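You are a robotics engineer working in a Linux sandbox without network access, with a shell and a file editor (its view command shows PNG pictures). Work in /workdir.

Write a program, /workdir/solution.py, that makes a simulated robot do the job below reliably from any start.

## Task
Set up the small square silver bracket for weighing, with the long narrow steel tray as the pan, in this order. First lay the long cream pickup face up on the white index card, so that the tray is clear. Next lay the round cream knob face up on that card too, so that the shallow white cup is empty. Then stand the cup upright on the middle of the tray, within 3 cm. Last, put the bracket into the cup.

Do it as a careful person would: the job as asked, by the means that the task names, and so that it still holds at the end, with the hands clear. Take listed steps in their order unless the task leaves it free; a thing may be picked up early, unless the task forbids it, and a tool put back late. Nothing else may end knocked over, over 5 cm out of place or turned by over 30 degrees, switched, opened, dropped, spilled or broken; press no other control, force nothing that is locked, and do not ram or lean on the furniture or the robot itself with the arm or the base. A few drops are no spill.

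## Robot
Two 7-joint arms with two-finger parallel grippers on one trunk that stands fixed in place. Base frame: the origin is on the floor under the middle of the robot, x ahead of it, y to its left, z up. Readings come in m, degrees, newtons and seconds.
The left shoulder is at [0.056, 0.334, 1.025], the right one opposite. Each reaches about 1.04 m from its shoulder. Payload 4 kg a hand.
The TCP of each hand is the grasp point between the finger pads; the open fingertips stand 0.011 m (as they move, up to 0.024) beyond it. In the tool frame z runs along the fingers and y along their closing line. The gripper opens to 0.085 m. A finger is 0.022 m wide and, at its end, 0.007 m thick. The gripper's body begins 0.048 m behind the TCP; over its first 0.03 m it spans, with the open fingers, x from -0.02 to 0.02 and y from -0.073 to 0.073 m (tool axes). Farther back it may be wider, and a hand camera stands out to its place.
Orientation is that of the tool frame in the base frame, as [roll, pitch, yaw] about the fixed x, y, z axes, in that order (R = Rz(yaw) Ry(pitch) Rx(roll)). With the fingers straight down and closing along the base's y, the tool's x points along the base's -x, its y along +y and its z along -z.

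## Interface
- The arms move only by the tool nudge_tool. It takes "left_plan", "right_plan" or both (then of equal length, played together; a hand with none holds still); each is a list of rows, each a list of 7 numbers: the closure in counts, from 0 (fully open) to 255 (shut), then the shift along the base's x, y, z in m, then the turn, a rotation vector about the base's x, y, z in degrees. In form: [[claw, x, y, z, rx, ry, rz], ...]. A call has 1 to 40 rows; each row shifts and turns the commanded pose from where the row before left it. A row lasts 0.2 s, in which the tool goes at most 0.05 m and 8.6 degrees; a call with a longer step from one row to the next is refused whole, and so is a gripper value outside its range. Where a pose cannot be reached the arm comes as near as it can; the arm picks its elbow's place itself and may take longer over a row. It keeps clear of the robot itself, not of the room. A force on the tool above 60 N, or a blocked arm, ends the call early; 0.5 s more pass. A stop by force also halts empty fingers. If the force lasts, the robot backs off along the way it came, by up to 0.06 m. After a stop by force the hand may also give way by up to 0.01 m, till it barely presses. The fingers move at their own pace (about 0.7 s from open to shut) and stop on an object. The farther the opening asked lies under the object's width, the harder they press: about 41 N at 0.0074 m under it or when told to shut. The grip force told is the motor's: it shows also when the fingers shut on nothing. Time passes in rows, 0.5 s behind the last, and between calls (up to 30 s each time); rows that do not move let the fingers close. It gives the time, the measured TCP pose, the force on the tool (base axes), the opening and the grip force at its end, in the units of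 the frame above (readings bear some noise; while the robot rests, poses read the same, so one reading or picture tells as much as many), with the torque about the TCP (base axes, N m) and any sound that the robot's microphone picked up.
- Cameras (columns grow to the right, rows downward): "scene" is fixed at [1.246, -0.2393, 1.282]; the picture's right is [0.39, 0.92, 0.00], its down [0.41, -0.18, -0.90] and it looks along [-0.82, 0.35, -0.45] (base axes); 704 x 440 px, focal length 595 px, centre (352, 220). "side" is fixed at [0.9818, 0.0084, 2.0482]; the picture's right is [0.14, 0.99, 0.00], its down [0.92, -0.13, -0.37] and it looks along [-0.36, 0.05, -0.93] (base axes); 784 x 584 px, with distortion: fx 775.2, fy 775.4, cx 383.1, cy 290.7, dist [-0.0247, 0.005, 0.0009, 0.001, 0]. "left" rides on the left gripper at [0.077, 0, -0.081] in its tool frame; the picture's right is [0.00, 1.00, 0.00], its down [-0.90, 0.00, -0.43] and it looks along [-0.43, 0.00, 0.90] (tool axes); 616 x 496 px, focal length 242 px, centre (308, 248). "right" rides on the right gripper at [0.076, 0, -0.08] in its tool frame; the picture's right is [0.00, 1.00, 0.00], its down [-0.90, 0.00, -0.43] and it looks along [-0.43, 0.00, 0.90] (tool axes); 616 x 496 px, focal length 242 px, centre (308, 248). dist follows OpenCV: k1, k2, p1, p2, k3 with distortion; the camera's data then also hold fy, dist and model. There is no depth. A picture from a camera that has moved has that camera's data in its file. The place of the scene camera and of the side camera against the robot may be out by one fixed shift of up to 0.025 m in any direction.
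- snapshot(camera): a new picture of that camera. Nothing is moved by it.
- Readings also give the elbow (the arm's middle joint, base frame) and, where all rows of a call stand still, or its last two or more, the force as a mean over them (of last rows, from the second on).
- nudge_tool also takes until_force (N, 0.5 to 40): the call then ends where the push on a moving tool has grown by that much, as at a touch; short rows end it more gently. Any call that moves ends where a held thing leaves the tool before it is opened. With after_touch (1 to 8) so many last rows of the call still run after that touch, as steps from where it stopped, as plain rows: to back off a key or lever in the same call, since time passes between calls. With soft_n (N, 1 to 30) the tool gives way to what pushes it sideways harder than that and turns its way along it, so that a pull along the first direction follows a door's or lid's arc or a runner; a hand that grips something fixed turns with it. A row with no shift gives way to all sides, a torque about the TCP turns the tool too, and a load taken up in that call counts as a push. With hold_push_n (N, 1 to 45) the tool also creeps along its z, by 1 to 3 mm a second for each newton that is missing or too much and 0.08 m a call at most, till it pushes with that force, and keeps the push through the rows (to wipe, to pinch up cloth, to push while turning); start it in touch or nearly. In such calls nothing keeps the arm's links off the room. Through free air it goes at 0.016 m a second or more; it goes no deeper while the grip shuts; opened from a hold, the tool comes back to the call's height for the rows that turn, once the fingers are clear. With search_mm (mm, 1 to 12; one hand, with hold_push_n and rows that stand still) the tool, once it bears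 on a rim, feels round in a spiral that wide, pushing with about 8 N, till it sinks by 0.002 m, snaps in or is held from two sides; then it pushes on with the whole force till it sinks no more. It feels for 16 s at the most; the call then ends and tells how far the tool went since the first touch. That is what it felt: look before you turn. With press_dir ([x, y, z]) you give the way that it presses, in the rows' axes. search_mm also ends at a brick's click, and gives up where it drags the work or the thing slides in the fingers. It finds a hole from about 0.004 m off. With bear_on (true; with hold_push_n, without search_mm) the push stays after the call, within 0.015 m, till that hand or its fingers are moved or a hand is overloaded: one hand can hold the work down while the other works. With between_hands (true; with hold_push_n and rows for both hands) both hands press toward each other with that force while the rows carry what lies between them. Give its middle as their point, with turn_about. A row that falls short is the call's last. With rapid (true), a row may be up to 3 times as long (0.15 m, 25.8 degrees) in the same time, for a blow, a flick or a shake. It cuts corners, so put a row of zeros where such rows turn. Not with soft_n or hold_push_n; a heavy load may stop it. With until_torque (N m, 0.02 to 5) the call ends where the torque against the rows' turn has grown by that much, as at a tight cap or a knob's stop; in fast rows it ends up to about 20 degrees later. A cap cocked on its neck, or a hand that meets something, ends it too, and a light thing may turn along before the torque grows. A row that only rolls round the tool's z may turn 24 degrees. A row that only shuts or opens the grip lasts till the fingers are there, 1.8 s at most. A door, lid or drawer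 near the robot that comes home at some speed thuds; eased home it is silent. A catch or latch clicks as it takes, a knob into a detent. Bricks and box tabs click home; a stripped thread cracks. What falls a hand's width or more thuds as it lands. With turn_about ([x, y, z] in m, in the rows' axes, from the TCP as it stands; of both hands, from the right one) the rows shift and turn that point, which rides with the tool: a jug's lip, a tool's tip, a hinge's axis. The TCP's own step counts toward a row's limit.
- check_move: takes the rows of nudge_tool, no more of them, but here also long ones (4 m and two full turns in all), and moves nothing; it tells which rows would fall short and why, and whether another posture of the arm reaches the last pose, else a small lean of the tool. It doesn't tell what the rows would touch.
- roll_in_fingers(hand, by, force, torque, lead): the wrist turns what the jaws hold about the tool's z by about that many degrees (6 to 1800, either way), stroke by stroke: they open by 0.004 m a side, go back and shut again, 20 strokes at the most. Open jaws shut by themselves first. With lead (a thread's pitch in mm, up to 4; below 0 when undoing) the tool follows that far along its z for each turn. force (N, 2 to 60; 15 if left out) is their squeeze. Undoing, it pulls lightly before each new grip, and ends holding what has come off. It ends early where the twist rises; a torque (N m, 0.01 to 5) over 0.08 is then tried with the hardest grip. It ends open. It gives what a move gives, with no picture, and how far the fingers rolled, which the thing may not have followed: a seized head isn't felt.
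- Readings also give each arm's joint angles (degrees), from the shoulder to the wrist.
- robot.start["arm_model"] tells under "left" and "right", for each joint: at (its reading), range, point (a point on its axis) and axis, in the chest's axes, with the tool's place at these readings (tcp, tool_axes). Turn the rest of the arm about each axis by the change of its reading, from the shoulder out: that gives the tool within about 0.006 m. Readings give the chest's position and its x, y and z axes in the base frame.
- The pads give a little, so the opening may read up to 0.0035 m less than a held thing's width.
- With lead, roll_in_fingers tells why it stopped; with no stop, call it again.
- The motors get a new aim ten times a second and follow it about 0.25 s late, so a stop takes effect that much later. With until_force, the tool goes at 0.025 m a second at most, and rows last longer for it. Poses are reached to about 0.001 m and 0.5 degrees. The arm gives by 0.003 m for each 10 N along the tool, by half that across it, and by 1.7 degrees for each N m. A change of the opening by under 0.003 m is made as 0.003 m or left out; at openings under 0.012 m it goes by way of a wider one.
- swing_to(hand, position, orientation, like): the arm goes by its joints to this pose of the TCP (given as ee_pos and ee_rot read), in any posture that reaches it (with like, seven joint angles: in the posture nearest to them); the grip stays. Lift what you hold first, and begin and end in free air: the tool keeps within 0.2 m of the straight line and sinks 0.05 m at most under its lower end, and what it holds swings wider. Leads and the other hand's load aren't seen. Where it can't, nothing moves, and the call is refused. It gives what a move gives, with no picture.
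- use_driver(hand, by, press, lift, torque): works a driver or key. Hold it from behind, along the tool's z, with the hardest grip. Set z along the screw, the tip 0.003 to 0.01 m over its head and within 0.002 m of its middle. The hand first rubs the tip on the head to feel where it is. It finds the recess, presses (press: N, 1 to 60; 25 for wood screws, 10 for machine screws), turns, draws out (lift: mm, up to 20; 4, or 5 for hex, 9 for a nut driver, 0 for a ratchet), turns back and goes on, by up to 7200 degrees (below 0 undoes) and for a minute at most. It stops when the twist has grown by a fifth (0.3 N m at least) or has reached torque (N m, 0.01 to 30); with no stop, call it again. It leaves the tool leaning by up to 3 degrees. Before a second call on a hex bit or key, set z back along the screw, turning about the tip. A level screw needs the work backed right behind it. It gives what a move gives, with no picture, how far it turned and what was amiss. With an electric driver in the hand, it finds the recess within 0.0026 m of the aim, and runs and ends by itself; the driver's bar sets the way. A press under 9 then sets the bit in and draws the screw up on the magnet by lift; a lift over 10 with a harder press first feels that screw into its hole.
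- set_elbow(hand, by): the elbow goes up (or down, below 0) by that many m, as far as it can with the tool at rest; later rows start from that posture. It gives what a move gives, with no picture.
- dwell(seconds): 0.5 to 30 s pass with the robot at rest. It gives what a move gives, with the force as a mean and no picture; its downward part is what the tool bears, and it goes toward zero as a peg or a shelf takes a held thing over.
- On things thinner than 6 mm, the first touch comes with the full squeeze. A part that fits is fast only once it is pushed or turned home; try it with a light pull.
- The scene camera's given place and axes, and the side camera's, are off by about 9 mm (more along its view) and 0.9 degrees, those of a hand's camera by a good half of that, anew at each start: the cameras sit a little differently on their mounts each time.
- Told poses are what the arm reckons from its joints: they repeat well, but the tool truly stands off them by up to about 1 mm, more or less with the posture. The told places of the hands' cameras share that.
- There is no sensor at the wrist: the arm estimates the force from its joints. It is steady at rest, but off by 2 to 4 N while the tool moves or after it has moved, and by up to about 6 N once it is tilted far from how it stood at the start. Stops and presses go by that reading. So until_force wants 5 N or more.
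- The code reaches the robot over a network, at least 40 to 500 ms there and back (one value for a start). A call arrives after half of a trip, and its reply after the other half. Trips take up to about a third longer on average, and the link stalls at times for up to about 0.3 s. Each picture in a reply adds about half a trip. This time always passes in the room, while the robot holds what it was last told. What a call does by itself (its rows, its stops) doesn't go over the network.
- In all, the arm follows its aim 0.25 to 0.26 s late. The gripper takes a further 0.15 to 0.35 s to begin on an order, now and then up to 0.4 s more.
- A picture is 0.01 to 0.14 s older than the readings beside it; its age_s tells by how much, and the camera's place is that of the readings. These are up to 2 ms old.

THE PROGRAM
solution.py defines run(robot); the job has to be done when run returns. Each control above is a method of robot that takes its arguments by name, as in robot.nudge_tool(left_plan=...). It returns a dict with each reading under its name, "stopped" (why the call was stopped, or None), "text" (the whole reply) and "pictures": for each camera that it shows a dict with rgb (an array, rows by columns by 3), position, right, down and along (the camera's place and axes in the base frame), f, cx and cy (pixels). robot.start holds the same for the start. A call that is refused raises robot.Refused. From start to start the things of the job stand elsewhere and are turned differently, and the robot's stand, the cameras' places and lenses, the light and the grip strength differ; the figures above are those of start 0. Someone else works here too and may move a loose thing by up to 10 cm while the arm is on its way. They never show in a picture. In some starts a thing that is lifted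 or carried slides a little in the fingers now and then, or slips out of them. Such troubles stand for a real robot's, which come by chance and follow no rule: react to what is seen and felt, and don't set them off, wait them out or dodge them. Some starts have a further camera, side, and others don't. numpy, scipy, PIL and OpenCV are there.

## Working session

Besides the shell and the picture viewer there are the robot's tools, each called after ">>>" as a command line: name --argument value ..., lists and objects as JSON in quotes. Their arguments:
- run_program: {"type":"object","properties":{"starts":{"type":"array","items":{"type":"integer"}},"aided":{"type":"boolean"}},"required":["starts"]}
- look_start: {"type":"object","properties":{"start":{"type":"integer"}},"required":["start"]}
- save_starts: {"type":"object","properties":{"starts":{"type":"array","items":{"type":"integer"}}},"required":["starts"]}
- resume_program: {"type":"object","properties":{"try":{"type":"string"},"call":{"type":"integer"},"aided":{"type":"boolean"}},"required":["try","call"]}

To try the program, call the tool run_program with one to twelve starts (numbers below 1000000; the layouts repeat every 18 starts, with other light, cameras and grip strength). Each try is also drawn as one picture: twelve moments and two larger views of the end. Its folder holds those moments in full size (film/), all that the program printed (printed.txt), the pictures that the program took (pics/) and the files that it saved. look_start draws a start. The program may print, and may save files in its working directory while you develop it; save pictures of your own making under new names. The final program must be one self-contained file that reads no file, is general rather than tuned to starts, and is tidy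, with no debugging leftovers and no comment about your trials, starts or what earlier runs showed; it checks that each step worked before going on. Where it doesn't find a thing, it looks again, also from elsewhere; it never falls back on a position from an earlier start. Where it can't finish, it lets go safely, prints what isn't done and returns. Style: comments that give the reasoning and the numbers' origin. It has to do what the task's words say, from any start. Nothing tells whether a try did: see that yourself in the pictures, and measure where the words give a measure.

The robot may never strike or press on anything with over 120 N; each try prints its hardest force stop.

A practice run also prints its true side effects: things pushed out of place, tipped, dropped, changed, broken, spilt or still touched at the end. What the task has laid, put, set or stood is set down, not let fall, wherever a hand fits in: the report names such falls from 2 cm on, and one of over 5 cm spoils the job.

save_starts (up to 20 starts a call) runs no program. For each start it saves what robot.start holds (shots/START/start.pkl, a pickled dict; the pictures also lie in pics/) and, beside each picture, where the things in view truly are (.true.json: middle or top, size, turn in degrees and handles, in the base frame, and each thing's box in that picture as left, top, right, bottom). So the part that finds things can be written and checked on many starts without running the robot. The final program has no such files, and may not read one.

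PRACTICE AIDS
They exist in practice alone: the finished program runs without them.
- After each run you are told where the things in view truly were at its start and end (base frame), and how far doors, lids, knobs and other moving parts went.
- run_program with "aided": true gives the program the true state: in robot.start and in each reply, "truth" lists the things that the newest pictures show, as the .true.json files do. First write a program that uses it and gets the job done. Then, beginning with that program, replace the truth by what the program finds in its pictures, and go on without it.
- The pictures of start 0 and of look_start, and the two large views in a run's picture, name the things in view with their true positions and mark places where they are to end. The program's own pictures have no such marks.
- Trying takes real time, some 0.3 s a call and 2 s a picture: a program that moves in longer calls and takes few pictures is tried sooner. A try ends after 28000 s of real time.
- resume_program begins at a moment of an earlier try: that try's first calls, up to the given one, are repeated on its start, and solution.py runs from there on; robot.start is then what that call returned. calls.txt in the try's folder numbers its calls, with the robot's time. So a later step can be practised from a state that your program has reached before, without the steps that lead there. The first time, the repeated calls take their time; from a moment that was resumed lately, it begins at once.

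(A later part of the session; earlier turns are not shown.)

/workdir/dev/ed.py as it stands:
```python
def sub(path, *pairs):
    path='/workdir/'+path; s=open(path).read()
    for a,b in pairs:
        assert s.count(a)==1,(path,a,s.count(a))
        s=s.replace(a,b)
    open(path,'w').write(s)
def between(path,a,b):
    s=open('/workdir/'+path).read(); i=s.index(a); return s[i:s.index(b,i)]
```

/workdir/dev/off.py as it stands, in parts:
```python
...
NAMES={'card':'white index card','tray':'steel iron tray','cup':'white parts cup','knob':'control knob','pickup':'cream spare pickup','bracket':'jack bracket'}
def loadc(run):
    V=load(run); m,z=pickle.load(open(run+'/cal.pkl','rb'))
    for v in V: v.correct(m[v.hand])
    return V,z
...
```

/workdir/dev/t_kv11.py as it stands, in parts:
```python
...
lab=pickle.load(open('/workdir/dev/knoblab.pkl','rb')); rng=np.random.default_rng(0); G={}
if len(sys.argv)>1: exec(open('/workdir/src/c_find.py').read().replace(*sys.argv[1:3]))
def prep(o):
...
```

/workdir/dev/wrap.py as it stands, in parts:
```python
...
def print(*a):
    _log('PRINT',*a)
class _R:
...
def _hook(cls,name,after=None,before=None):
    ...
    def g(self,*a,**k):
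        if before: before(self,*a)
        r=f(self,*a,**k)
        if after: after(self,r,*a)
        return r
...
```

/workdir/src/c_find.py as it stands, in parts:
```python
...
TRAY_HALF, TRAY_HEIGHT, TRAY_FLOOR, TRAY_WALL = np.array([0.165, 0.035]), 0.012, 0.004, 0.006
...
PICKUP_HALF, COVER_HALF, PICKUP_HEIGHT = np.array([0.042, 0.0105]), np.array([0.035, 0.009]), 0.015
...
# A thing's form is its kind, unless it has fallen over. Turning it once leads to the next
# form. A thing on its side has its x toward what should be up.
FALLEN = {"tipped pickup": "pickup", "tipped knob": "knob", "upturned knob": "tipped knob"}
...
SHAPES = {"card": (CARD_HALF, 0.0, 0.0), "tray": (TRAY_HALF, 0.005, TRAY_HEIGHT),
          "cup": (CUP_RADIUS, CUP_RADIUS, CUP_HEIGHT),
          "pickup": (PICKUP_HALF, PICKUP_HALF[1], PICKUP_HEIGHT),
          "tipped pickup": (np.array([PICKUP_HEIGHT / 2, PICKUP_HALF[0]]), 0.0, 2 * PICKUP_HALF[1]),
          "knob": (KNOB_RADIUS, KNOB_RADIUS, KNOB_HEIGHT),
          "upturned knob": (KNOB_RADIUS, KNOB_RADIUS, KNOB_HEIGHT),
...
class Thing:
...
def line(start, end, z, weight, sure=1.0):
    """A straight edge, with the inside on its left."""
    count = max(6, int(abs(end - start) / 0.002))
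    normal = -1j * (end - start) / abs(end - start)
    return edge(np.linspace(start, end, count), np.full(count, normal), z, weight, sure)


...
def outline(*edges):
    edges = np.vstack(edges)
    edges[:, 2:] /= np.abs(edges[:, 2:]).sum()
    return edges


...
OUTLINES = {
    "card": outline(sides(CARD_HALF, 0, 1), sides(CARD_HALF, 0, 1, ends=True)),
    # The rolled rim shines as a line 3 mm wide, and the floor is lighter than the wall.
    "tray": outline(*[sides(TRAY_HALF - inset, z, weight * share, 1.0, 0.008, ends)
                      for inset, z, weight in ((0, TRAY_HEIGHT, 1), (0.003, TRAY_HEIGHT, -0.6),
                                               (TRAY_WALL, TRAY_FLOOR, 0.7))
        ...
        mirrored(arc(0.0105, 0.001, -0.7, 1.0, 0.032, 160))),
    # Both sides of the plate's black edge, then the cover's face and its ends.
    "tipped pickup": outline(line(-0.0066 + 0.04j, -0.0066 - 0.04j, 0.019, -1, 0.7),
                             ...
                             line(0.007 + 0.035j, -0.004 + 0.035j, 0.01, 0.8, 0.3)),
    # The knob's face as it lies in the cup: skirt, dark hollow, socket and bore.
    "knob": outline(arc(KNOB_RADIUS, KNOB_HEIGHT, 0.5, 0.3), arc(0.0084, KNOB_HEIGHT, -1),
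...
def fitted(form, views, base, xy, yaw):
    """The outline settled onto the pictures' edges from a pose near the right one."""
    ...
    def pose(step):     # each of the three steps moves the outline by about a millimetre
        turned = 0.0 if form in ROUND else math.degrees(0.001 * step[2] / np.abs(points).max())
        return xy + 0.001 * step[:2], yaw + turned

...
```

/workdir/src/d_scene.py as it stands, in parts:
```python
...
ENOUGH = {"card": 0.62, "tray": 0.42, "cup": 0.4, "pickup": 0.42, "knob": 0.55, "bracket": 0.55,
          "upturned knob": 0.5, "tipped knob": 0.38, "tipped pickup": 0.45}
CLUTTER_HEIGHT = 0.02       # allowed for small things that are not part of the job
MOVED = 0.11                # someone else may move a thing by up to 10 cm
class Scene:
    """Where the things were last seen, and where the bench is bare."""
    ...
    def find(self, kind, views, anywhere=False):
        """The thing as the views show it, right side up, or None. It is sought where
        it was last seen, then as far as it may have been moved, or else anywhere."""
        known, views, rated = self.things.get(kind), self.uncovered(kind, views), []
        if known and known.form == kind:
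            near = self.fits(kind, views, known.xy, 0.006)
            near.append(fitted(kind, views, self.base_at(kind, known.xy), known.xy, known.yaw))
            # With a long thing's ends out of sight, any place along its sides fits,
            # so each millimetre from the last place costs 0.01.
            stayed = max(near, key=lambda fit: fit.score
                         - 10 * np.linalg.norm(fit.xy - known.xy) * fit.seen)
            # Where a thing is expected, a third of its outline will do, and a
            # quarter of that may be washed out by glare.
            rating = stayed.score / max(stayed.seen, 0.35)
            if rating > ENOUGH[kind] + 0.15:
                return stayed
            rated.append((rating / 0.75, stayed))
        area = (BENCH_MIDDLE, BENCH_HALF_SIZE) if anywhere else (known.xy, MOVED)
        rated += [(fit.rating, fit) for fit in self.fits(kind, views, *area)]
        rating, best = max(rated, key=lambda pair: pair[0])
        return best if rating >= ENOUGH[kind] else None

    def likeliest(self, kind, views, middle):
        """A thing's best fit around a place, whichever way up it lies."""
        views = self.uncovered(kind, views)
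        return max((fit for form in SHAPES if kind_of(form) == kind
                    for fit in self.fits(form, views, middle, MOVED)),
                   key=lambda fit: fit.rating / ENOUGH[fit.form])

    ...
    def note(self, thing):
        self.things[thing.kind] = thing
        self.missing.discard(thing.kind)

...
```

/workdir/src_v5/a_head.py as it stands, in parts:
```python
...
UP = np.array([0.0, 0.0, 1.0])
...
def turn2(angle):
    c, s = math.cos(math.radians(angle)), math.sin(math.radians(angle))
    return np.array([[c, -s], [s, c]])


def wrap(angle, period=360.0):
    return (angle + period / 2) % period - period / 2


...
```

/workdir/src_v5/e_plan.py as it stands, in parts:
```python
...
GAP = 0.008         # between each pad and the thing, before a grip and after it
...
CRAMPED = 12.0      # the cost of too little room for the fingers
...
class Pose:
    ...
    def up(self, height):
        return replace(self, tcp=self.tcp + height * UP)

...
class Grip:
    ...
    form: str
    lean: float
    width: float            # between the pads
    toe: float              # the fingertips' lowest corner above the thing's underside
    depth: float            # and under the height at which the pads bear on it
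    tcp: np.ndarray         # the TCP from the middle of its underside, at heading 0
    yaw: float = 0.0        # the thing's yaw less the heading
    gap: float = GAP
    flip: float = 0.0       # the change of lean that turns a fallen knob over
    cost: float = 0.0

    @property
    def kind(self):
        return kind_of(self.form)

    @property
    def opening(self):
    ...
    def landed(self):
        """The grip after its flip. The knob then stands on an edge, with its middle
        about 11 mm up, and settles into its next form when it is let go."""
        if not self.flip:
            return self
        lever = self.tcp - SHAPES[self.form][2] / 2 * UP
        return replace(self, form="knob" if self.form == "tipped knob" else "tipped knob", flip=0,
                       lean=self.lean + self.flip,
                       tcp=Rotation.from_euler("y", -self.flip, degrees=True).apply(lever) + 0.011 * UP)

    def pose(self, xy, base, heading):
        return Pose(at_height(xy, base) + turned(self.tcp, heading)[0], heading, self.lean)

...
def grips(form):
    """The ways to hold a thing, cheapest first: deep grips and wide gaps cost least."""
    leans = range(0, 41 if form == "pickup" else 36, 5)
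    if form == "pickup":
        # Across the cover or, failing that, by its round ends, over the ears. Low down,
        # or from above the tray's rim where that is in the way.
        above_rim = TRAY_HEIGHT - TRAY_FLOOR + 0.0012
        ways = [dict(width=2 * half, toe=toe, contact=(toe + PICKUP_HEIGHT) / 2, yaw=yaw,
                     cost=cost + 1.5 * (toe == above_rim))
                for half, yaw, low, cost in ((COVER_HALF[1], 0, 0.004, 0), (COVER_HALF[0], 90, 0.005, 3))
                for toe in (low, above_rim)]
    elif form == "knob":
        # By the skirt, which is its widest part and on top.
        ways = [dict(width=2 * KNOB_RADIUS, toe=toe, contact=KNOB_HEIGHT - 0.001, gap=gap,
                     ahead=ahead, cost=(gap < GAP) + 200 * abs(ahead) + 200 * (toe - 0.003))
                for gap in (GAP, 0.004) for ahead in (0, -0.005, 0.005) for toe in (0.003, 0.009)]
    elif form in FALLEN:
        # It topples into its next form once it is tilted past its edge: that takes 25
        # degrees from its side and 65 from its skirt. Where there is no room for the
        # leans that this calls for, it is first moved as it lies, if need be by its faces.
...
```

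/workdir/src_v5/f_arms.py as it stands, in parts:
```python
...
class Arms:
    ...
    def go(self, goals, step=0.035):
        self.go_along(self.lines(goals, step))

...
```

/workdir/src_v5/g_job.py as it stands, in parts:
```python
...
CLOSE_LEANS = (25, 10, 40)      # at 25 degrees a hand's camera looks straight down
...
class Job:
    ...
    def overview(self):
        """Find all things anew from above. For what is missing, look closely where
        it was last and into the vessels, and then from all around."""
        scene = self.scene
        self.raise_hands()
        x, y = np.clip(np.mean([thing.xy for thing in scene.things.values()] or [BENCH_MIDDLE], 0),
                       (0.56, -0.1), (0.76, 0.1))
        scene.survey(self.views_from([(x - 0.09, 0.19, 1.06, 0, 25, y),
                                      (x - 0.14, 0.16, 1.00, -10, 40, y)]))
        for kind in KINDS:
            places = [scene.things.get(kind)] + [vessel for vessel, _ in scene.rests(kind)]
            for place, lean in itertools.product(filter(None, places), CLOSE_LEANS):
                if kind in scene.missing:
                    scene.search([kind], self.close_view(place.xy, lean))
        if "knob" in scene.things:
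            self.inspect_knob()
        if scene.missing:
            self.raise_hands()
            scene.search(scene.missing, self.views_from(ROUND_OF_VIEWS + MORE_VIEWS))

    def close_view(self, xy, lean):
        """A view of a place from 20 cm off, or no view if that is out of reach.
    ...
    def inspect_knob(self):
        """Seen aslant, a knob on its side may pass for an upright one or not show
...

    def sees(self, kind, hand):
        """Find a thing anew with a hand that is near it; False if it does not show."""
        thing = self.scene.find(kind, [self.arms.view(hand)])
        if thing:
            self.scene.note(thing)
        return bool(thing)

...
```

```bash
cd /workdir && cat dev/t_tp.py; echo ------; cat dev/wrap.py; echo ------; cat dev/x_seed.py dev/x_slip.py dev/x_tip.py; echo -----; cat dev/off.py; echo ----; cat dev/ed.py; cat dev/build.py; cat dev/pr.sh dev/lg.sh
```

```text
exec(open('/workdir/dev/off.py').read())
def scene(truth,z):
    S=Scene(); S.bench=z
    for k,nm in NAMES.items():
        t=truth.get(nm)
        if t: S.things[k]=Thing(k,np.array(t['centre'][:2]),t['yaw']+(90 if t['size'][1]>t['size'][0]*1.2 else 0),t['foot_top_z'][0]-.8+z)
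    return S
ims=[]
for run in ('038_start4001','044_start6'):
    V,z=loadc('/workdir/runs/'+run); sel=[]
    for i,v in enumerate(V):
        T=v.truth.get(NAMES['pickup'])
        if T and T['tilt']>60 and v.tag=='overview':
            p=np.array(T['centre']); e=v.eye-p; D=np.linalg.norm(e); a=math.degrees(math.acos(e[2]/D))
            if D<0.26 and a<40 and len(sel)<6: sel.append((i,v,a,T))
    print(run,T)
    for grp in [[s] for s in sel]+[sel[:3],sel[3:]]:
        if not grp: continue
        i,v,a,T=grp[0]; p=np.array(T['centre']); S=scene(v.truth,z); vs=[g[1] for g in grp]; t0=time.time()
        F=sorted(S.fits('tipped pickup',vs,p[:2]+[.02,.03],MOVED),key=lambda f:-f.rating); t1=time.time()-t0
        U=max(f.rating for f in S.fits('pickup',vs,p[:2],MOVED))
        print([g[0] for g in grp],f'a{a:.0f}',*[f"{f.rating:.2f}@{np.round((f.xy-p[:2])*1000)}y{wrap(f.yaw-T['yaw']):.0f}" for f in F[:4]],f'up{U:.2f} {t1:.1f}s')
        if len(grp)==1:
            f=min(F,key=lambda f:np.linalg.norm(f.xy-p[:2]))
            g=Grid(p[:2],0.05,0.05/120); im=v.from_above(g,p[2],v.rgb)[0][:241,:241,::-1].copy()
            E=spun(OUTLINES['tipped pickup'],f.yaw); P=at_height(f.xy+flat(E[:,:1]),f.base+E[:,1].real); P=v.eye+(P-v.eye)*((p[2]-v.eye[2])/(P[:,2:]-v.eye[2]))
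            for q in (P[:,:2]-g.origin)/g.cell: cv2.circle(im,(int(q[1]),int(q[0])),0,(0,0,255),-1)
            cv2.putText(im,f"{i} a{a:.0f} {f.score:.2f}",(2,12),0,0.45,(255,0,0),1); ims.append(im)
cv2.imwrite('/workdir/pics/show.png',tile(ims,6))
------


# ======== dev logging (not in the final program)
import pickle as _pk, traceback as _tb, builtins as _bi
np.set_printoptions(precision=4,suppress=True,linewidth=200)
_N={'card':'white index card','tray':'steel iron tray','cup':'white parts cup','knob':'control knob','pickup':'cream spare pickup','bracket':'jack bracket'}
_S=dict(shots=[],truth={},last=None,job=None,calls=0,tag='cal',finds=[],miss=0)
_F=open('log.txt','w')
def _log(*a): _bi.print(f"[{_S['last']['time_s']:5.1f} c{_S['calls']}]",*a,file=_F,flush=True)
def print(*a):
    _log('PRINT',*a)
class _R:
    def __init__(s,r): s._r=r; s.start=r.start; s.Refused=r.Refused; _S['last']=r.start; s._note(r.start)
    def _note(s,rep):
        if 'left_ee_pos' in rep: _S['last']=rep
        for t in rep.get('truth') or []:
            if 'centre' in t and (t['name'] in _N.values() or 'battery' in t['name']):
                o=_S['truth'].get(t['name']); j=_S['job']
                if o and np.linalg.norm(np.subtract(o['centre'],t['centre']))>0.003 and not (j and j.held and _N[j.held[1].kind]==t['name']):
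                    _log('   TRUE MOVE',t['name'],o['centre'],o['yaw'],'->',t['centre'],t['yaw'],'tilt',t['tilt'])
                _S['truth'][t['name']]=t
    def __getattr__(s,n):
        def f(**k):
            rep=getattr(s._r,n)(**k); _S['calls']+=1; s._note(rep)
            if n=='snapshot':
                c=k['camera']; j=_S['job']
                _S['shots'].append(dict(cam=c,tag=_S['tag'],pic=rep['pictures'][c],rep={a:b for a,b in _S['last'].items() if a not in('pictures','truth','arm_model')},truth=dict(_S['truth'])))
                if j and j.held and _N[j.held[1].kind] in _S['truth']:
                    h,g=j.held; T=_S['truth'][_N[g.kind]]; p=j.arms.pose(h)
                    d=turned(np.array([*T['centre'][:2],T['foot_top_z'][0]])-p.tcp,-p.heading)[0]+g.tcp
                    _log('   INHAND',g.kind,np.round(d*1000,1),'tilt',T['tilt'],'yaw',round(wrap(T['yaw']-p.heading-g.yaw,180)) if g.kind not in ROUND else '')
            elif rep.get('stopped') and 'as much as was asked' not in rep['stopped']: _log('   STOP:',rep['stopped'][:90],[(_S['last'][h+'_ee_pos'],_S['last'][h+'_wrist_force']) for h in HANDS if h+'_plan' in k])
            if n!='snapshot':
                for l in rep['text'].split('\n'):
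                    if not l.startswith(('left','right','time_s','chest','stopped','truth')): _log('   TEXT',l[:200])
            return rep
        return f
def _ts(t):
    if t is None: return 'None'
    s=f'{t.form} {t.xy} {t.yaw:.0f} b{t.base:.4f} sc{t.score/max(t.seen,.35):.2f} seen{t.seen:.2f}'
    T=_S['truth'].get(_N[t.kind])
    if T: s+=f" | err {np.round((t.xy-T['centre'][:2])*1000,1)} dz{(t.base-T['foot_top_z'][0])*1000:.1f} yaw{0 if t.kind in ROUND else wrap(t.yaw-T['yaw'],180):.0f} tilt{T['tilt']}"
    return s
def _hook(cls,name,after=None,before=None):
    if not hasattr(cls,name): return
    f=getattr(cls,name)
    def g(self,*a,**k):
        if before: before(self,*a)
        r=f(self,*a,**k)
        if after: after(self,r,*a)
        return r
    setattr(cls,name,g)
def _tag(t): _S['tag']=t
def _fb(s,kind,views,*a):
    _S['finds'].append(dict(kind=kind,last=len(_S['shots'])-1,n=len(views),bench=s.bench,things={k:(t.xy,t.yaw,t.base) for k,t in s.things.items()},held=_S['job'].held and _S['job'].held[1].kind))
_hook(Job,'__init__',lambda s,r,*a:_S.update(job=s))
_hook(Scene,'find',lambda s,r,k,v,*a:_log(f"   find#{len(_S['shots'])-1}/{len(v)}",k if r is None else '',_ts(r)),before=_fb)
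_hook(Planner,'best',lambda s,r,*a:_log('PLAN',r[1],r[0] and (r[0].hand,r[0].grip.kind,'lean',r[0].grip.lean,'toe',round(r[0].grip.toe,4),'yaw',r[0].grip.yaw,'gap',r[0].grip.gap,'h',round(r[0].pick_heading),round(r[0].place_heading),r[0].spot.xy,round(float(r[0].cost),2))))
_hook(Job,'pick',before=lambda s,p:(_tag('pick '+p.grip.kind),p.grip.form in FALLEN and _log('PRINT right',p.hand,p.grip.form,'lean',p.grip.lean,'flip',p.grip.flip,'h',round(p.pick_heading),round(p.place_heading),p.spot.xy,round(float(p.cost),1))))
_hook(Job,'set_aside',before=lambda s,k,*a:_log('PRINT(aside)',k))
_hook(Planner,'route',lambda s,r,*a:_log('   route',len(r),'x',round(r[0].tcp[0],3),round(max(p.tcp[0] for p in r),3),round(r[-1].tcp[0],3),'h',*[round((p.tcp[2]-a[1].tcp[2]-.8)*1000) for p in r[::3]]))
_cal=calibrate
def calibrate(*a):
    r=_cal(*a); _log('CAL',round(r[1],4),r[2]); return r
MOST_SEARCHES=1
_hook(Job,'carry',before=lambda s,*a:_tag('carry '+s.held[1].kind))
_hook(Job,'set_down',before=lambda s,*a:_tag('laid '+s.held[1].kind))
_hook(Job,'overview',before=lambda s,*a:_tag('overview'))
_hook(Job,'touch_bench',lambda s,r,h:_log('TOUCH',h,r and round(r,4),'visual',round(s.scene.bench,4),s.arms.pose(h).tcp))
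_hook(Job,'check_grip',before=lambda s:_log('   grip',s.arms.opening(s.held[0]),s.arms.readings[s.held[0]+'_finger_force'],s.arms.pose(s.held[0]).tcp))
_hook(Arms,'feel',lambda s,r,*a:_log('   feel',r,'above goal',round((s.pose(a[0]).tcp[2]-a[1].tcp[2])*1000,1),s.readings[a[0]+'_wrist_force']))
_hook(Job,'prepare',lambda s,r:_pk.dump((s.arms.mount,s.scene.bench),open('cal.pkl','wb')))
_run=run
def run(robot):
    try: _run(_R(robot))
    except Exception: _log(_tb.format_exc()); raise
    finally:
        _pk.dump(_S['shots'],open('shots.pkl','wb')); _pk.dump(_S['finds'],open('finds.pkl','wb'))
_ga=Arms.go_along
def _ga2(self,paths):
    try: return _ga(self,paths)
    except Trouble as e:
        if 'fell short' in str(e):
            for h,p in paths.items():
                q=self.pose(h); _log('   TEXT short',h,p[-1].tcp,round(p[-1].heading),round(p[-1].lean),'at',q.tcp,round(q.heading),round(q.lean),self.readings[h+'_joint angles'])
        raise
Arms.go_along=_ga2
_hook(Job,'slide_bracket',before=lambda s,p:(_tag('slide'),_log('PRINT(slide)',p.xy)))
_hook(Scene,'likeliest_knob',lambda s,r,v,m:_log(f"   PRINT(knob)#{len(_S['shots'])-1}/{len(v)}",_ts(r)))
------

# dev only: on a resume, give the job the last place that it would have had
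def _seed(s,r):
    for k in s.scene.missing:
        T=_S['truth'][_N[k]]; s.scene.things[k]=Thing(k,np.array(T['centre'][:2])+[0.015,-0.02],0,s.scene.bench)
_hook(Job,'prepare',_seed)

# dev only: let go of carried things at random, to exercise the recoveries
_rng=np.random.default_rng(int(abs(np.random.default_rng().integers(1e6)))); _drops={}
_DROPS=dict(pickup=1,knob=1,cup=1,bracket=1)
_go=Arms.go_along
def _go_along(self,paths):
    j=_S['job']
    if j and j.held and _S['tag'].startswith('carry') and _drops.get(j.held[1].kind,0)<_DROPS[j.held[1].kind]:
        h,g=j.held; path=paths[h]; _drops[g.kind]=_drops.get(g.kind,0)+1
        z=np.array([p.tcp[2] for p in path]); w=np.maximum(z-z.min()+0.008,0); w[:2]=0
        k=int(_rng.choice(len(path),p=w/w.sum())); a=max(0,min(k,len(path))-30)
        if a: _go(self,{h:path[:a]})
        rows=self._rows(h,path[a:k+1]); self.claw[h]=claw_counts(g.opening)
        for r in rows[-3:]: r[0]=self.claw[h]
        self.readings=j.arms.robot.nudge_tool(**{h+'_plan':rows})
        p=self.pose(h); T=j.scene.things; T[g.kind]=replace(T[g.kind],xy=(p.tcp-turned(g.tcp,p.heading)[0])[:2])
        j.let_go(); self.view(h); t=_S['truth'][_N[g.kind]]
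        _log('PRINT DROP',g.kind,f'row {k}/{len(path)} h{(p.tcp[2]-g.tcp[2]-0.8)*1000:.0f}','->',t['centre'],'tilt',t['tilt'])
        raise Trouble('dev drop')
    return _go(self,paths)
Arms.go_along=_go_along
MOST_MOVES=30

# dev only: lay the knob on its side / skirt at several places, then let the job's logic right it
_rng=np.random.default_rng()
def _until(self,cond,look_first=True):
    for _ in range(5):
        try:
            if look_first: self.overview()
            look_first=False
            if cond(): return True
            self.attempt(self.next_step())
        except self.mishaps as m:
            print(f'Looking again: {m}'); self.put_down_here(); self.take_posture(); look_first=True
    return cond()
def _flip(self,grip,spots):
    t=self.scene.things['knob']; best=None
    here=[Spot(t.xy,t.base,None if t.form in ROUND else t.yaw)]
    for h in HANDS:
        a,_,h0=self.planner.stance(h,grip,here); b,sp,h1=self.planner.stance(h,grip.landed,spots)
        if a+b<9 and (best is None or a+b<best.cost): best=Plan(h,grip,h0,sp,h1,a+b)
    if best is None: return False
    self.take(best,'knob'); h,g=self.held; p=self.arms.pose(h)
    self.arms.feel(h,p.up(best.spot.base+g.tcp[2]-p.tcp[2])); self.let_go()
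    self.scene.things['knob']=replace(self.scene.things['knob'],base=best.spot.base)
    return True
def _work(self):
    S=self.scene; T=S.things
    up=lambda:'knob' not in S.missing and T['knob'].form=='knob'
    _until(self,lambda:self.done('pickup'),False)
    for where in _WHERE:
        if T['knob'].base>S.bench+.001 or T['knob'].xy[0]>0.66:
            try: self.set_aside('knob',self.handy_spots('knob',HANDS))
            except self.mishaps as m: print('TIP TROUBLE',m); self.put_down_here(); _until(self,up)
        def some():
            if where in('bench','over'): c=self.handy_spots('knob',HANDS); c=c[:12] if where=='over' else c; xy=c[_rng.integers(len(c))].xy
            else: xy=T[where].world(_rng.uniform(-1,1,2)*{'card':(.05,.03),'tray':(.13,.008),'cup':(.012,.012)}[where])
            return Spot(xy,S.base_at('knob',xy)+{'cup':0.022,'tray':0.006}.get(where,0),_rng.uniform(0,360),_rng.uniform(0,.1))
        try:
            g=pinch('knob',-10,0.024,0.003,0.011,flip=68)
            spots=[s for s in (some() for _ in range(30)) if T['pickup'].outside(s.xy)>0.02]
            if not _flip(self,g,[replace(s,cost=_rng.uniform(0,2)) for s in spots]): print('NO TIP',where); continue
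            if where=='over':
                self.overview()
                for g in (pinch('tipped knob',0,0.024,0.003,0.011,yaw=180,flip=60),pinch('tipped knob',55,0.024,0.003,0.011,yaw=0,flip=-65)):
                    if T['knob'].form=='tipped knob' and _flip(self,g,self.handy_spots('knob',HANDS)): break
        except self.mishaps as m:
            print('TIP TROUBLE',m); self.put_down_here()
        T['knob']=Thing('knob',T['knob'].xy+_rng.uniform(-.03,.03,2),0,S.bench)
        self.overview(); t=_S['truth']['control knob']; print('TIPPED',where,t['centre'],t['tilt'],'found',_ts(T['knob']),S.missing)
        ok=_until(self,up,False); t=_S['truth']['control knob']; print('RESULT',where,ok,t['centre'],t['tilt'])
        if not ok: return
_WHERE=['bench','card','over','tray','cup']
Job.work=_work
-----
import pickle,glob,time,sys,os
ns={}
src=''.join(open(f).read() for f in sorted(glob.glob('/workdir/src/*.py')))
exec(compile(src,'lib','exec'),globals())
np.set_printoptions(precision=2,suppress=True,linewidth=200)
def mkview(s):
    h=s['cam']; r=s['rep']
    v=View(h,s['pic'],np.array(r[h+'_ee_pos']),Rotation.from_euler('xyz',r[h+'_ee_rot'],degrees=True).as_matrix(),r[h+'_opening'])
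    v.tag=s['tag']; v.truth=s.get('truth'); return v
def load(run):
    return [mkview(s) for s in pickle.load(open(run+'/shots.pkl','rb')) if s['cam'] in HANDS]
NAMES={'card':'white index card','tray':'steel iron tray','cup':'white parts cup','knob':'control knob','pickup':'cream spare pickup','bracket':'jack bracket'}
def loadc(run):
    V=load(run); m,z=pickle.load(open(run+'/cal.pkl','rb'))
    for v in V: v.correct(m[v.hand])
    return V,z
def tile(ims,n):
    ims=list(ims)
    while len(ims)%n: ims.append(ims[0]*0)
    return np.vstack([np.hstack(ims[i:i+n]) for i in range(0,len(ims),n)])
----
def sub(path, *pairs):
    path='/workdir/'+path; s=open(path).read()
    for a,b in pairs:
        assert s.count(a)==1,(path,a,s.count(a))
        s=s.replace(a,b)
    open(path,'w').write(s)
def between(path,a,b):
    s=open('/workdir/'+path).read(); i=s.index(a); return s[i:s.index(b,i)]
import glob,sys
s=''.join(open(f).read() for f in sorted(glob.glob('/workdir/src/*.py')))
for a in sys.argv[1:]: s+=open(f'/workdir/dev/{ {"dev":"wrap"}.get(a,a)}.py').read()
compile(s,'solution.py','exec'); open('/workdir/solution.py','w').write(s)
#!/bin/bash
for d in /workdir/runs/$1*; do echo == ${d##*/}; grep -E "PRINT[^(]|PRINT\((aside|slide)|TEXT|Error" $d/log.txt | grep -v "dev drop" | sed 's/; the commanded.*//; s/  */ /g; s/ b0\.8[0-9]*//; s/array//; s/PRINT //; s/^\[ *[0-9.]* /[/; s/seen[0-9.]* //; s/Looking again/LA/; s/squarely between the fingers/held/; s/on their way down to the//; s/where it was set down//' | cut -c1-110 | head -${2:-24}; done
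#!/bin/bash
# lg.sh NNN pattern : compact log
for d in /workdir/runs/$1*; do echo "== $d"; grep -E "$2" $d/log.txt | sed 's/; the commanded.*//; s/  */ /g; s/ b0\.8[0-9]*//; s/array//' | cut -c1-150 | head -${3:-60}; done
```

```bash
cd /workdir && time python3 dev/t_tp.py 2>&1 | tail -60
```

```text
038_start4001 {'name': 'cream spare pickup', 'centre': [0.693, -0.084, 0.81], 'size': [0.084, 0.021, 0.015], 'yaw': -75.0, 'tilt': 97, 'foot_top_z': [0.798, 0.821]}
[30] a2 0.63@[ 0. -0.]y-91 0.57@[-5. -2.]y89 0.53@[34. 86.]y-105 0.53@[34. 86.]y-105 up0.29 1.9s
[31] a14 0.53@[-10.  88.]y75 0.52@[-10.  88.]y75 0.51@[-10.  84.]y75 0.51@[-10.  84.]y75 up0.29 1.9s
[32] a12 0.66@[-0. -0.]y-90 0.55@[-4. -1.]y91 0.53@[31. 83.]y-105 0.49@[31. 87.]y-105 up0.31 1.9s
[64] a2 0.62@[0. 0.]y-90 0.53@[34. 87.]y-105 0.53@[34. 87.]y-105 0.52@[34. 83.]y-105 up0.28 2.0s
[65] a14 0.52@[-10.  87.]y75 0.52@[-10.  87.]y75 0.51@[-10.  83.]y75 0.51@[-10.  83.]y75 up0.29 1.9s
[66] a12 0.65@[-0. -0.]y-90 0.52@[31. 83.]y-105 0.52@[31. 83.]y-105 0.50@[-16.  83.]y76 up0.31 2.0s
[30, 31, 32] a2 0.54@[ 0. -0.]y-90 0.53@[-5. -1.]y90 0.33@[32. 88.]y-105 0.33@[32. 88.]y-105 up0.27 2.2s
[64, 65, 66] a2 0.53@[-5. -1.]y90 0.52@[-0. -0.]y-90 0.39@[-6.  6.]y90 0.31@[-11.  83.]y74 up0.25 2.0s
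044_start6 {'name': 'cream spare pickup', 'centre': [0.636, -0.206, 0.81], 'size': [0.084, 0.021, 0.015], 'yaw': 92.0, 'tilt': 96, 'foot_top_z': [0.798, 0.821]}
[46] a11 0.53@[ -3. 105.]y-92 0.51@[ 43. 106.]y89 0.51@[ 43. 106.]y89 0.48@[ -4. 110.]y-93 up0.33 1.8s
[47] a22 0.54@[ -0. 106.]y-92 0.54@[ -0. 106.]y-92 0.52@[ -0. 110.]y-92 0.52@[ -0. 110.]y-92 up0.40 1.8s
[48] a7 0.68@[0. 1.]y90 0.68@[0. 1.]y90 0.55@[ 41. 105.]y87 0.55@[ 41. 105.]y87 up0.31 1.8s
[80] a11 0.54@[ -3. 106.]y-92 0.54@[ -3. 106.]y-92 0.52@[ 43. 105.]y89 0.52@[ 43. 106.]y89 up0.33 1.7s
[81] a22 0.55@[ -0. 107.]y-92 0.55@[ -0. 107.]y-92 0.52@[  0. 110.]y-92 0.52@[  0. 110.]y-92 up0.40 1.8s
[82] a6 0.65@[0. 1.]y90 0.55@[12. -7.]y-91 0.54@[ 40. 106.]y88 0.54@[ 40. 106.]y88 up0.31 1.8s
[46, 47, 48] a11 0.45@[-4.  2.]y-91 0.40@[ 21. -81.]y177 0.31@[ -1. 106.]y-92 0.31@[ -1. 106.]y-92 up0.33 1.8s
[80, 81, 82] a11 0.45@[-4.  2.]y-91 0.39@[ 21. -81.]y176 0.31@[ -0. 105.]y-92 0.31@[ -0. 106.]y-92 up0.33 1.9s
real	0m43.062s
user	0m42.556s
sys	0m0.588s
```

```bash
cd /workdir && cat > dev/t_tp2.py <<'E'
exec(open('/workdir/dev/off.py').read())
def scene(truth,z):
    S=Scene(); S.bench=z
    for k,nm in NAMES.items():
        t=truth.get(nm)
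        if t: S.things[k]=Thing(k,np.array(t['centre'][:2]),t['yaw']+(90 if t['size'][1]>t['size'][0]*1.2 else 0),t['foot_top_z'][0]-.8+z)
    return S
D=[]
for run in ('038_start4001','044_start6'):
    V,z=loadc('/workdir/runs/'+run); sel=[]
    for i,v in enumerate(V):
        T=v.truth.get(NAMES['pickup'])
        if T and T['tilt']>60 and v.tag=='overview':
            p=np.array(T['centre']); e=v.eye-p; d=np.linalg.norm(e); a=math.degrees(math.acos(e[2]/d))
            if d<0.26 and a<40 and len(sel)<3: sel.append((i,v,a,T))
    D.append((sel,z)); del V
common=[line(-0.0042 + 0.033j, -0.0042 - 0.033j, 0.019, 1), line(0.0085 - 0.031j, 0.0085 + 0.031j, 0.017, .8, 0.3),
  line(-0.004 - 0.035j, 0.007 - 0.035j, 0.01, 0.8, 0.3), line(0.007 + 0.035j, -0.004 + 0.035j, 0.01, 0.8, 0.3)]
for name,extra in dict(
  foot=[line(-0.0085 + 0.034j, -0.0085 - 0.034j, 0.001, -1, 1)],
  foot9=[line(-0.009 + 0.034j, -0.009 - 0.034j, 0.001, -1.3, 1)],
  both=[line(-0.0085 + 0.034j, -0.0085 - 0.034j, 0.001, -.8, 1),line(-0.0066 + 0.034j, -0.0066 - 0.034j, 0.019, -.5, 1)],
  ears=[line(-0.0085 + 0.034j, -0.0085 - 0.034j, 0.001, -1, 1),line(-0.005 + 0.036j, -0.005 + 0.041j, 0.016, -.3, 1),line(-0.005 - 0.041j, -0.005 - 0.036j, 0.016, -.3, 1)],
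  ).items():
  OUTLINES['tipped pickup']=outline(*common,*extra); print(name)
  for sel,z in D:
    for grp in [[s] for s in sel]+[sel]:
        i,v,a,T=grp[0]; p=np.array(T['centre']); S=scene(v.truth,z); vs=[g[1] for g in grp]
        y0=T['yaw']+(-90 if T['yaw']<0 else 90)
        f=fitted('tipped pickup',vs,z,p[:2],y0); r=fitted('tipped pickup',vs,z,p[:2]+turn2(y0)@[.004,0],y0+180)
        print('  ',[g[0] for g in grp],f'a{a:.0f} true {f.rating:.2f}@{np.round(turn2(-y0)@(f.xy-p[:2])*1000,1)} rev {r.rating:.2f}')
E
python3 dev/t_tp2.py
```

```text
foot
   [30] a2 true 0.71@[0.6 0.6] rev 0.56
   [31] a14 true 0.61@[0.2 0.1] rev 0.33
   [32] a12 true 0.38@[ 0.2 -0.3] rev 0.56
   [30, 31, 32] a2 true 0.57@[0.4 0.1] rev 0.49
   [46] a11 true 0.57@[-0.2 -2.9] rev 0.35
   [47] a22 true 0.53@[ 0.6 -2.1] rev 0.43
   [48] a7 true 0.68@[-0.3 -1.2] rev 0.59
   [46, 47, 48] a11 true 0.60@[-0.3 -1.6] rev 0.49
foot9
   [30] a2 true 0.71@[0.9 0.5] rev 0.54
   [31] a14 true 0.64@[0.5 0.1] rev 0.28
   [32] a12 true 0.38@[-0.8  0.5] rev 0.54
   [30, 31, 32] a2 true 0.54@[0.5 0.2] rev 0.46
   [46] a11 true 0.58@[-0.1 -2.9] rev 0.33
   [47] a22 true 0.56@[ 0.7 -2.1] rev 0.40
   [48] a7 true 0.68@[-0.2 -1.2] rev 0.57
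   [46, 47, 48] a11 true 0.61@[ 0.  -1.5] rev 0.47
both
   [30] a2 true 0.64@[-0.   0.3] rev 0.54
   [31] a14 true 0.45@[0.2 0.1] rev 0.33
   [32] a12 true 0.42@[ 0.1 -0.2] rev 0.52
   [30, 31, 32] a2 true 0.51@[-0.   0.2] rev 0.47
   [46] a11 true 0.41@[-0.4 -2.9] rev 0.33
   [47] a22 true 0.36@[ 0.7 -2.1] rev 0.40
   [48] a7 true 0.67@[-0.4 -1.3] rev 0.55
   [46, 47, 48] a11 true 0.50@[-0.4 -1.6] rev 0.43
ears
   [30] a2 true 0.70@[0.5 0.6] rev 0.48
   [31] a14 true 0.63@[0.2 0.1] rev 0.29
   [32] a12 true 0.42@[ 0.3 -0.1] rev 0.52
   [30, 31, 32] a2 true 0.59@[0.4 0.1] rev 0.44
   [46] a11 true 0.57@[-0.1 -2.6] rev 0.30
   [47] a22 true 0.55@[ 0.6 -1.9] rev 0.44
   [48] a7 true 0.69@[-0.2 -1.2] rev 0.53
   [46, 47, 48] a11 true 0.61@[-0.1 -1.5] rev 0.44
```

```bash
cd /workdir && cat > /tmp/e1.py <<'E'
exec(open('/workdir/dev/ed.py').read())
old=between('src/c_find.py',"    # Both sides of the plate's black edge","    # The knob's face as it lies")
sub('src/c_find.py',(old,'''    # The black plate's foot, its ears and its joint with the cover; the cover's ends and face.
    "tipped pickup": outline(line(-0.0085 + 0.034j, -0.0085 - 0.034j, 0.001, -1),
                             line(-0.005 + 0.036j, -0.005 + 0.041j, 0.017, -0.3),
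                             line(-0.005 - 0.041j, -0.005 - 0.036j, 0.017, -0.3),
                             line(-0.0042 + 0.033j, -0.0042 - 0.033j, 0.019, 1),
                             line(-0.004 - 0.035j, 0.007 - 0.035j, 0.01, 0.8, 0.3),
                             line(0.007 + 0.035j, -0.004 + 0.035j, 0.01, 0.8, 0.3),
                             line(0.0085 - 0.031j, 0.0085 + 0.031j, 0.017, 0.8, 0.3)),
'''))
E
python3 /tmp/e1.py && python3 dev/t_tp.py 2>&1 | cut -c1-140; grep -n "likeliest_knob\|inspect_knob" -r src dev | cut -c1-120
```

```text
038_start4001 {'name': 'cream spare pickup', 'centre': [0.693, -0.084, 0.81], 'size': [0.084, 0.021, 0.015], 'yaw': -75.0, 'tilt': 97, 'foot
[30] a2 0.70@[-0. -1.]y-90 0.58@[-2.  4.]y-90 0.48@[-13.  86.]y76 0.48@[-13.  86.]y76 up0.29 2.1s
[31] a14 0.63@[-0. -0.]y-90 0.54@[36. 88.]y-105 0.52@[36. 85.]y-105 0.47@[-4. 17.]y-93 up0.29 2.1s
[32] a12 0.53@[30. 87.]y-104 0.53@[30. 87.]y-104 0.53@[30. 83.]y-104 0.53@[30. 83.]y-104 up0.31 2.1s
[64] a2 0.71@[-0. -0.]y-90 0.56@[-1.  4.]y-90 0.48@[-13.  87.]y76 0.48@[-13.  87.]y76 up0.28 2.1s
[65] a14 0.63@[-0. -0.]y-90 0.54@[36. 88.]y-105 0.51@[36. 84.]y-104 0.49@[-3.  8.]y-90 up0.29 2.1s
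[66] a12 0.52@[30. 83.]y-105 0.52@[29. 83.]y-105 0.52@[30. 87.]y-105 0.50@[-5. -1.]y90 up0.31 2.2s
[30, 31, 32] a2 0.58@[-0. -0.]y-90 0.41@[-2.  6.]y-90 0.26@[28. 83.]y75 0.24@[ 5. 54.]y170 up0.27 2.3s
[64, 65, 66] a2 0.58@[-0. -0.]y-90 0.42@[-2.  8.]y-91 0.33@[29. 83.]y-105 0.27@[13. 50.]y166 up0.25 2.3s
044_start6 {'name': 'cream spare pickup', 'centre': [0.636, -0.206, 0.81], 'size': [0.084, 0.021, 0.015], 'yaw': 92.0, 'tilt': 96, 'foot_top
[46] a11 0.57@[0. 3.]y90 0.54@[ 43. 106.]y89 0.53@[ 43. 110.]y88 0.53@[ 43. 110.]y88 up0.33 2.0s
[47] a22 0.54@[-1.  2.]y90 0.45@[ 0. -5.]y91 0.45@[ -6. 107.]y-92 0.44@[-0.  8.]y88 up0.40 2.0s
[48] a7 0.68@[0. 1.]y90 0.51@[ 1. -8.]y90 0.48@[15. -8.]y-91 0.43@[ -6. 105.]y-92 up0.31 2.0s
[80] a11 0.57@[0. 3.]y91 0.54@[ 43. 106.]y89 0.53@[ 43. 110.]y88 0.45@[ 43. 127.]y88 up0.33 2.1s
[81] a22 0.54@[-0.  2.]y90 0.45@[-0. -5.]y91 0.45@[ -6. 107.]y-92 0.44@[-1. 10.]y89 up0.40 2.1s
[82] a6 0.67@[0. 1.]y90 0.50@[ 1. -7.]y90 0.49@[15. -7.]y-91 0.41@[ -5. 105.]y-91 up0.31 2.1s
[46, 47, 48] a11 0.61@[0. 2.]y90 0.45@[ 1. -6.]y90 0.42@[-1. 28.]y89 0.30@[18. 75.]y-1 up0.33 2.2s
[80, 81, 82] a11 0.61@[0. 1.]y90 0.45@[ 1. -5.]y90 0.42@[-1. 28.]y88 0.28@[19. 73.]y4 up0.33 2.2s
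src/g_job.py:98:            self.inspect_knob()
src/g_job.py:114:    def inspect_knob(self):
src/g_job.py:119:            knob = self.scene.likeliest_knob(
dev/wrap.py:89:_hook(Scene,'likeliest_knob',lambda s,r,v,m:_log(f"   PRINT(knob)#{len(_S['shots'])-1}/{len(v)}",_ts(r)))
dev/t_kv11.py:21:        f=S.likeliest_knob([prep(o) for n,o in sel],p[:2]+rng.uniform(-.04,.04,2))
```

```bash
cd /workdir && cat > /tmp/e2.py <<'E'
exec(open('/workdir/dev/ed.py').read())
old=between('src/c_find.py',"    # The black plate's foot","    # The knob's face as it lies")
sub('src/c_find.py',(old,'''    # The black plate's foot, its ears and its joint with the cover; the cover's ends and face.
    "tipped pickup": outline(line(-0.034 - 0.0085j, 0.034 - 0.0085j, 0.001, -1),
                             line(-0.036 - 0.005j, -0.041 - 0.005j, 0.017, -0.3),
                             line(0.041 - 0.005j, 0.036 - 0.005j, 0.017, -0.3),
                             line(-0.033 - 0.0042j, 0.033 - 0.0042j, 0.019, 1),
                             line(0.035 - 0.004j, 0.035 + 0.007j, 0.01, 0.8, 0.3),
                             line(-0.035 + 0.007j, -0.035 - 0.004j, 0.01, 0.8, 0.3),
                             line(0.031 + 0.0085j, -0.031 + 0.0085j, 0.017, 0.8, 0.3)),
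'''),
('np.array([PICKUP_HEIGHT / 2, PICKUP_HALF[0]])','np.array([PICKUP_HALF[0], PICKUP_HEIGHT / 2])'),
("# form. A thing on its side has its x toward what should be up.","# form. On its side, the knob has its face toward its +x and the pickup toward its +y."))
sub('src/e_plan.py',
(between('src/e_plan.py','        """The grip after its flip.','    def pose(self, xy, base'),
'''        """The grip after its flip. The thing then stands on an edge, with its middle
        about 11 mm up, and settles into its next form when it is let go."""
        if not self.flip:
            return self
        lever = Rotation.from_euler("y", -self.flip, degrees=True).apply(
            self.tcp - SHAPES[self.form][2] / 2 * UP)
        return replace(self, form=FALLEN[self.form], lean=self.lean + self.flip, flip=0,
                       tcp=lever + 0.011 * UP)

'''),
("turns a fallen knob over","turns a fallen thing over"),
(between('src/e_plan.py','        # Across the cover or, failing that','    elif form == "knob":'),
'''        # Across the cover or, failing that, by its round ends, over the ears. Low down, or
        # from above the tray's rim where that is in the way, though it may slide out of that.
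        above_rim = TRAY_HEIGHT - TRAY_FLOOR + 0.0012
        ways = [dict(width=2 * half, toe=toe, contact=(toe + PICKUP_HEIGHT) / 2, yaw=yaw, gap=gap,
                     cost=cost + 3 * (toe == above_rim) + (gap < GAP))
                for half, yaw, low, cost in ((COVER_HALF[1], 0, 0.004, 0),
                                             (COVER_HALF[0], 90, 0.005, 3))
                for toe, gap in ((low, GAP), (low, 0.004), (above_rim, GAP))]
    elif form == "tipped pickup":
        # It topples onto its plate once it is tilted by 40 degrees. For that it is held by
        # the cover's ends, with the pads clear of the ears. Else it is first moved as it lies.
        ways = [dict(width=2 * COVER_HALF[0], toe=0.003, contact=0.01, yaw=270, ahead=-0.009,
                     flip=60)]
        ways += [dict(width=PICKUP_HEIGHT, toe=toe, contact=0.014, yaw=yaw, cost=CRAMPED)
                 for yaw in (0, 180) for toe in (0.004, 0.009)]
'''))
sub('src/g_job.py',
('''        if "knob" in scene.things:
            self.inspect_knob()
''','''        # Seen aslant, a knob on its side may pass for an upright one, a pickup for a faint one.
        if "pickup" in scene.missing or scene.things["pickup"].rating < ENOUGH["pickup"] + CLEAR:
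            self.inspect("pickup")
        self.inspect("knob")
'''),
(between('src/g_job.py','    def inspect_knob(self):','    def sees('),
'''    def inspect(self, kind):
        """Look down on a thing to tell which way up it lies, and once more if it
        turns out to lie elsewhere."""
        if kind not in self.scene.things:
            return
        xy = self.scene.things[kind].xy
        for _ in range(3):
            thing = self.scene.likeliest(
                kind, [view for lean in CLOSE_LEANS for view in self.close_view(xy, lean)], xy)
            off, xy = np.linalg.norm(thing.xy - xy), thing.xy
            if off < 0.02:
                break
        if thing.rating >= ENOUGH[thing.form]:
            self.scene.note(thing)

'''))
sub('src/d_scene.py',("CLUTTER_HEIGHT = 0.02 ","CLEAR = 0.15                # so much more leaves no doubt\nCLUTTER_HEIGHT = 0.02 "),("ENOUGH[kind] + 0.15","ENOUGH[kind] + CLEAR"))
sub('dev/wrap.py',("_hook(Scene,'likeliest_knob',lambda s,r,v,m:","_hook(Scene,'likeliest',lambda s,r,k,v,m:"))
E
python3 /tmp/e2.py && sed -i 's/S.likeliest_knob(/S.likeliest("knob",/' dev/t_kv11.py && cat dev/t_plan2.py && time python3 dev/t_plan2.py
```

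```text
exec(open('/workdir/dev/off.py').read())
import json
class RB: Refused=KeyError
def job_for(start,mods={}):
    rb=RB(); rb.start=pickle.load(open(f'/workdir/shots/{start}/start.pkl','rb'))
    T={}
    for f in glob.glob(f'/workdir/shots/{start}/pics/*.true.json'):
        d=json.load(open(f)); d=d if isinstance(d,list) else d.get('things',d)
        for t in d:
            if 'centre' in t: T[t['name']]=t
    c=T[NAMES['card']]['centre']
    T.setdefault(NAMES['tray'],dict(centre=[c[0],c[1]+0.27],yaw=-90))
    for k in('cup','knob'): T.setdefault(NAMES[k],dict(centre=[c[0]+0.02,c[1]+0.52],yaw=-90))
    j=Job(rb); j.scene.bench=0.8; j.scene.missing=set()
    for k,n in NAMES.items():
        t=T[n]; j.scene.things[k]=Thing(k,np.array(t['centre'][:2])+mods.get(k,0),t['yaw'],0.804 if k in('knob','pickup') else 0.8)
    P=j.scene.grid.points; tr=T[NAMES['tray']]['centre']; cd=T[NAMES['card']]['centre']
    bat=np.linalg.norm(P-[cd[0]+0.1,cd[1]+0.018],axis=2)-0.028
    j.scene.bare=np.maximum(np.minimum(np.minimum(P[...,0]-tr[0]+0.075,tr[0]+0.23-P[...,0]),bat),0)
    j.scene.off_clutter=j.scene.bare.copy()
    return j
def sim(j):
    out=[]
    for k in STEPS:
        for _ in range(3):
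            t=time.time(); p,final=j.planner.best(j.scene.things[k],j.spots(k)); t=time.time()-t
            if p is None: out.append(f'{k}:NONE'); break
            g=p.grip
            out.append(f"{k[:2]}{'' if final else '>'} {p.hand[0]} l{g.lean} t{g.toe*1000:.0f} y{g.yaw:.0f} c{p.cost:.1f}"+(f' {t:.0f}s' if t>2 else ''))
            j.scene.things[k]=Thing(k,p.spot.xy,p.place_heading+g.yaw,p.spot.base)
            if final: break
    return ' | '.join(out)
if __name__=='__main__':
    for s in range(18): print(s,sim(job_for(s)))
    r=job_for(0).reach['left']; print(r.length,r.hand_length)
    d=np.array([0.1,0])
    for s in (8,17):
        for m in ({'tray':d,'pickup':d},{'card':d},{'cup':d,'knob':d},{'bracket':d}): print(s,list(m),sim(job_for(s,m)))
0 pi r l10 t5 y90 c4.0 | kn l l15 t3 y0 c1.4 | cu l l0 t11 y0 c0.0 | br l l25 t1 y90 c3.5
1 pi r l20 t4 y0 c2.4 | kn l l20 t3 y0 c2.3 | cu l l0 t11 y0 c0.0 | br l l15 t1 y90 c1.0
2 pi r l0 t4 y0 c0.9 | kn r l25 t3 y0 c2.9 | cu l l5 t11 y0 c0.1 | br r l20 t1 y90 c1.9
3 pi r l15 t4 y0 c1.5 | kn l l10 t3 y0 c1.1 | cu l l0 t11 y0 c0.0 | br r l15 t1 y90 c1.0
4 pi r l5 t4 y0 c1.3 | kn l l10 t3 y0 c1.1 | cu l l0 t11 y0 c0.0 | br r l15 t1 y90 c1.0
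5 pi r l25 t5 y90 c5.3 | kn l l15 t3 y0 c1.4 | cu l l0 t11 y0 c0.0 | br r l20 t1 y90 c1.8
6 pi r l20 t4 y0 c3.1 | kn l l20 t3 y0 c2.4 | cu l l0 t11 y0 c0.0 | br r l15 t1 y90 c1.6
7 pi r l15 t4 y0 c1.6 | kn l l15 t3 y0 c1.4 | cu l l0 t11 y0 c0.0 | br r l20 t1 y90 c2.2
8 pi r l20 t5 y90 c4.0 | kn l l25 t3 y0 c2.5 | cu l l10 t11 y0 c0.3 | br r l45 t1 y90 c6.1
9 pi r l5 t4 y0 c2.1 | kn l l25 t3 y0 c3.4 | cu l l5 t11 y0 c0.1 | br r l15 t1 y90 c1.0
10 pi r l15 t4 y0 c1.3 | kn l l15 t3 y0 c1.6 | cu l l0 t11 y0 c0.0 | br l l20 t1 y90 c1.4
11 pi r l0 t4 y0 c0.8 | kn l l20 t3 y0 c2.4 | cu l l0 t11 y0 c0.0 | br r l25 t1 y90 c4.1
12 pi r l15 t4 y0 c1.8 | kn r l15 t3 y0 c1.2 | cu l l0 t11 y0 c0.1 | br r l15 t1 y90 c1.1
13 pi r l10 t5 y90 c4.0 | kn l l5 t3 y0 c0.7 | cu l l0 t11 y0 c0.0 | br l l15 t1 y90 c1.2
14 pi r l15 t4 y0 c1.8 | kn l l20 t3 y0 c2.4 | cu l l5 t11 y0 c0.1 | br r l20 t1 y90 c1.4
15 pi r l20 t5 y90 c4.1 | kn l l15 t3 y0 c1.4 | cu l l0 t11 y0 c0.0 | br l l15 t1 y90 c1.0
16 pi r l0 t9 y0 c3.9 | kn l l5 t3 y0 c0.7 | cu l l0 t11 y0 c0.0 | br l l15 t1 y90 c1.1
17 pi l l20 t5 y90 c4.8 | kn l l25 t3 y0 c2.2 | cu l l0 t11 y0 c0.0 | br r l20 t1 y90 c3.7
0.7353482220240386 0.30950161550466904
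8 ['tray', 'pickup'] pi r l35 t5 y90 c6.4 | kn l l25 t3 y0 c2.5 | cu l l25 t11 y0 c1.6 | br r l45 t1 y90 c31.1
8 ['card'] pi r l20 t5 y90 c6.3 | kn> l l25 t3 y0 c2.0 4s | kn r l25 t3 y0 c3.8 | cu l l10 t11 y0 c0.3 | br r l45 t1 y90 c6.1
8 ['cup', 'knob'] pi r l20 t5 y90 c4.0 | kn l l25 t3 y0 c2.5 | cu l l20 t11 y0 c1.4 | br r l45 t1 y90 c6.1
8 ['bracket'] pi r l20 t5 y90 c4.0 | kn l l25 t3 y0 c2.5 | cu l l10 t11 y0 c0.3 | bracket:NONE
17 ['tray', 'pickup'] pi l l20 t5 y90 c4.8 | kn l l25 t3 y0 c2.2 | cu l l15 t11 y0 c0.6 | br r l35 t1 y90 c5.7
17 ['card'] pi l l35 t5 y90 c8.2 | kn> l l15 t3 y0 c1.0 3s | kn r l20 t3 y0 c3.1 | cu l l0 t11 y0 c0.0 | br r l20 t1 y90 c3.7
17 ['cup', 'knob'] pi l l20 t5 y90 c4.8 | kn l l25 t3 y0 c2.2 | cu l l15 t11 y0 c0.6 | br r l20 t1 y90 c3.7
17 ['bracket'] pi l l20 t5 y90 c4.8 | kn l l25 t3 y0 c2.2 | cu l l0 t11 y0 c0.0 | br r l20 t1 y90 c2.4
real	0m21.521s
user	0m21.538s
sys	0m0.112s
```

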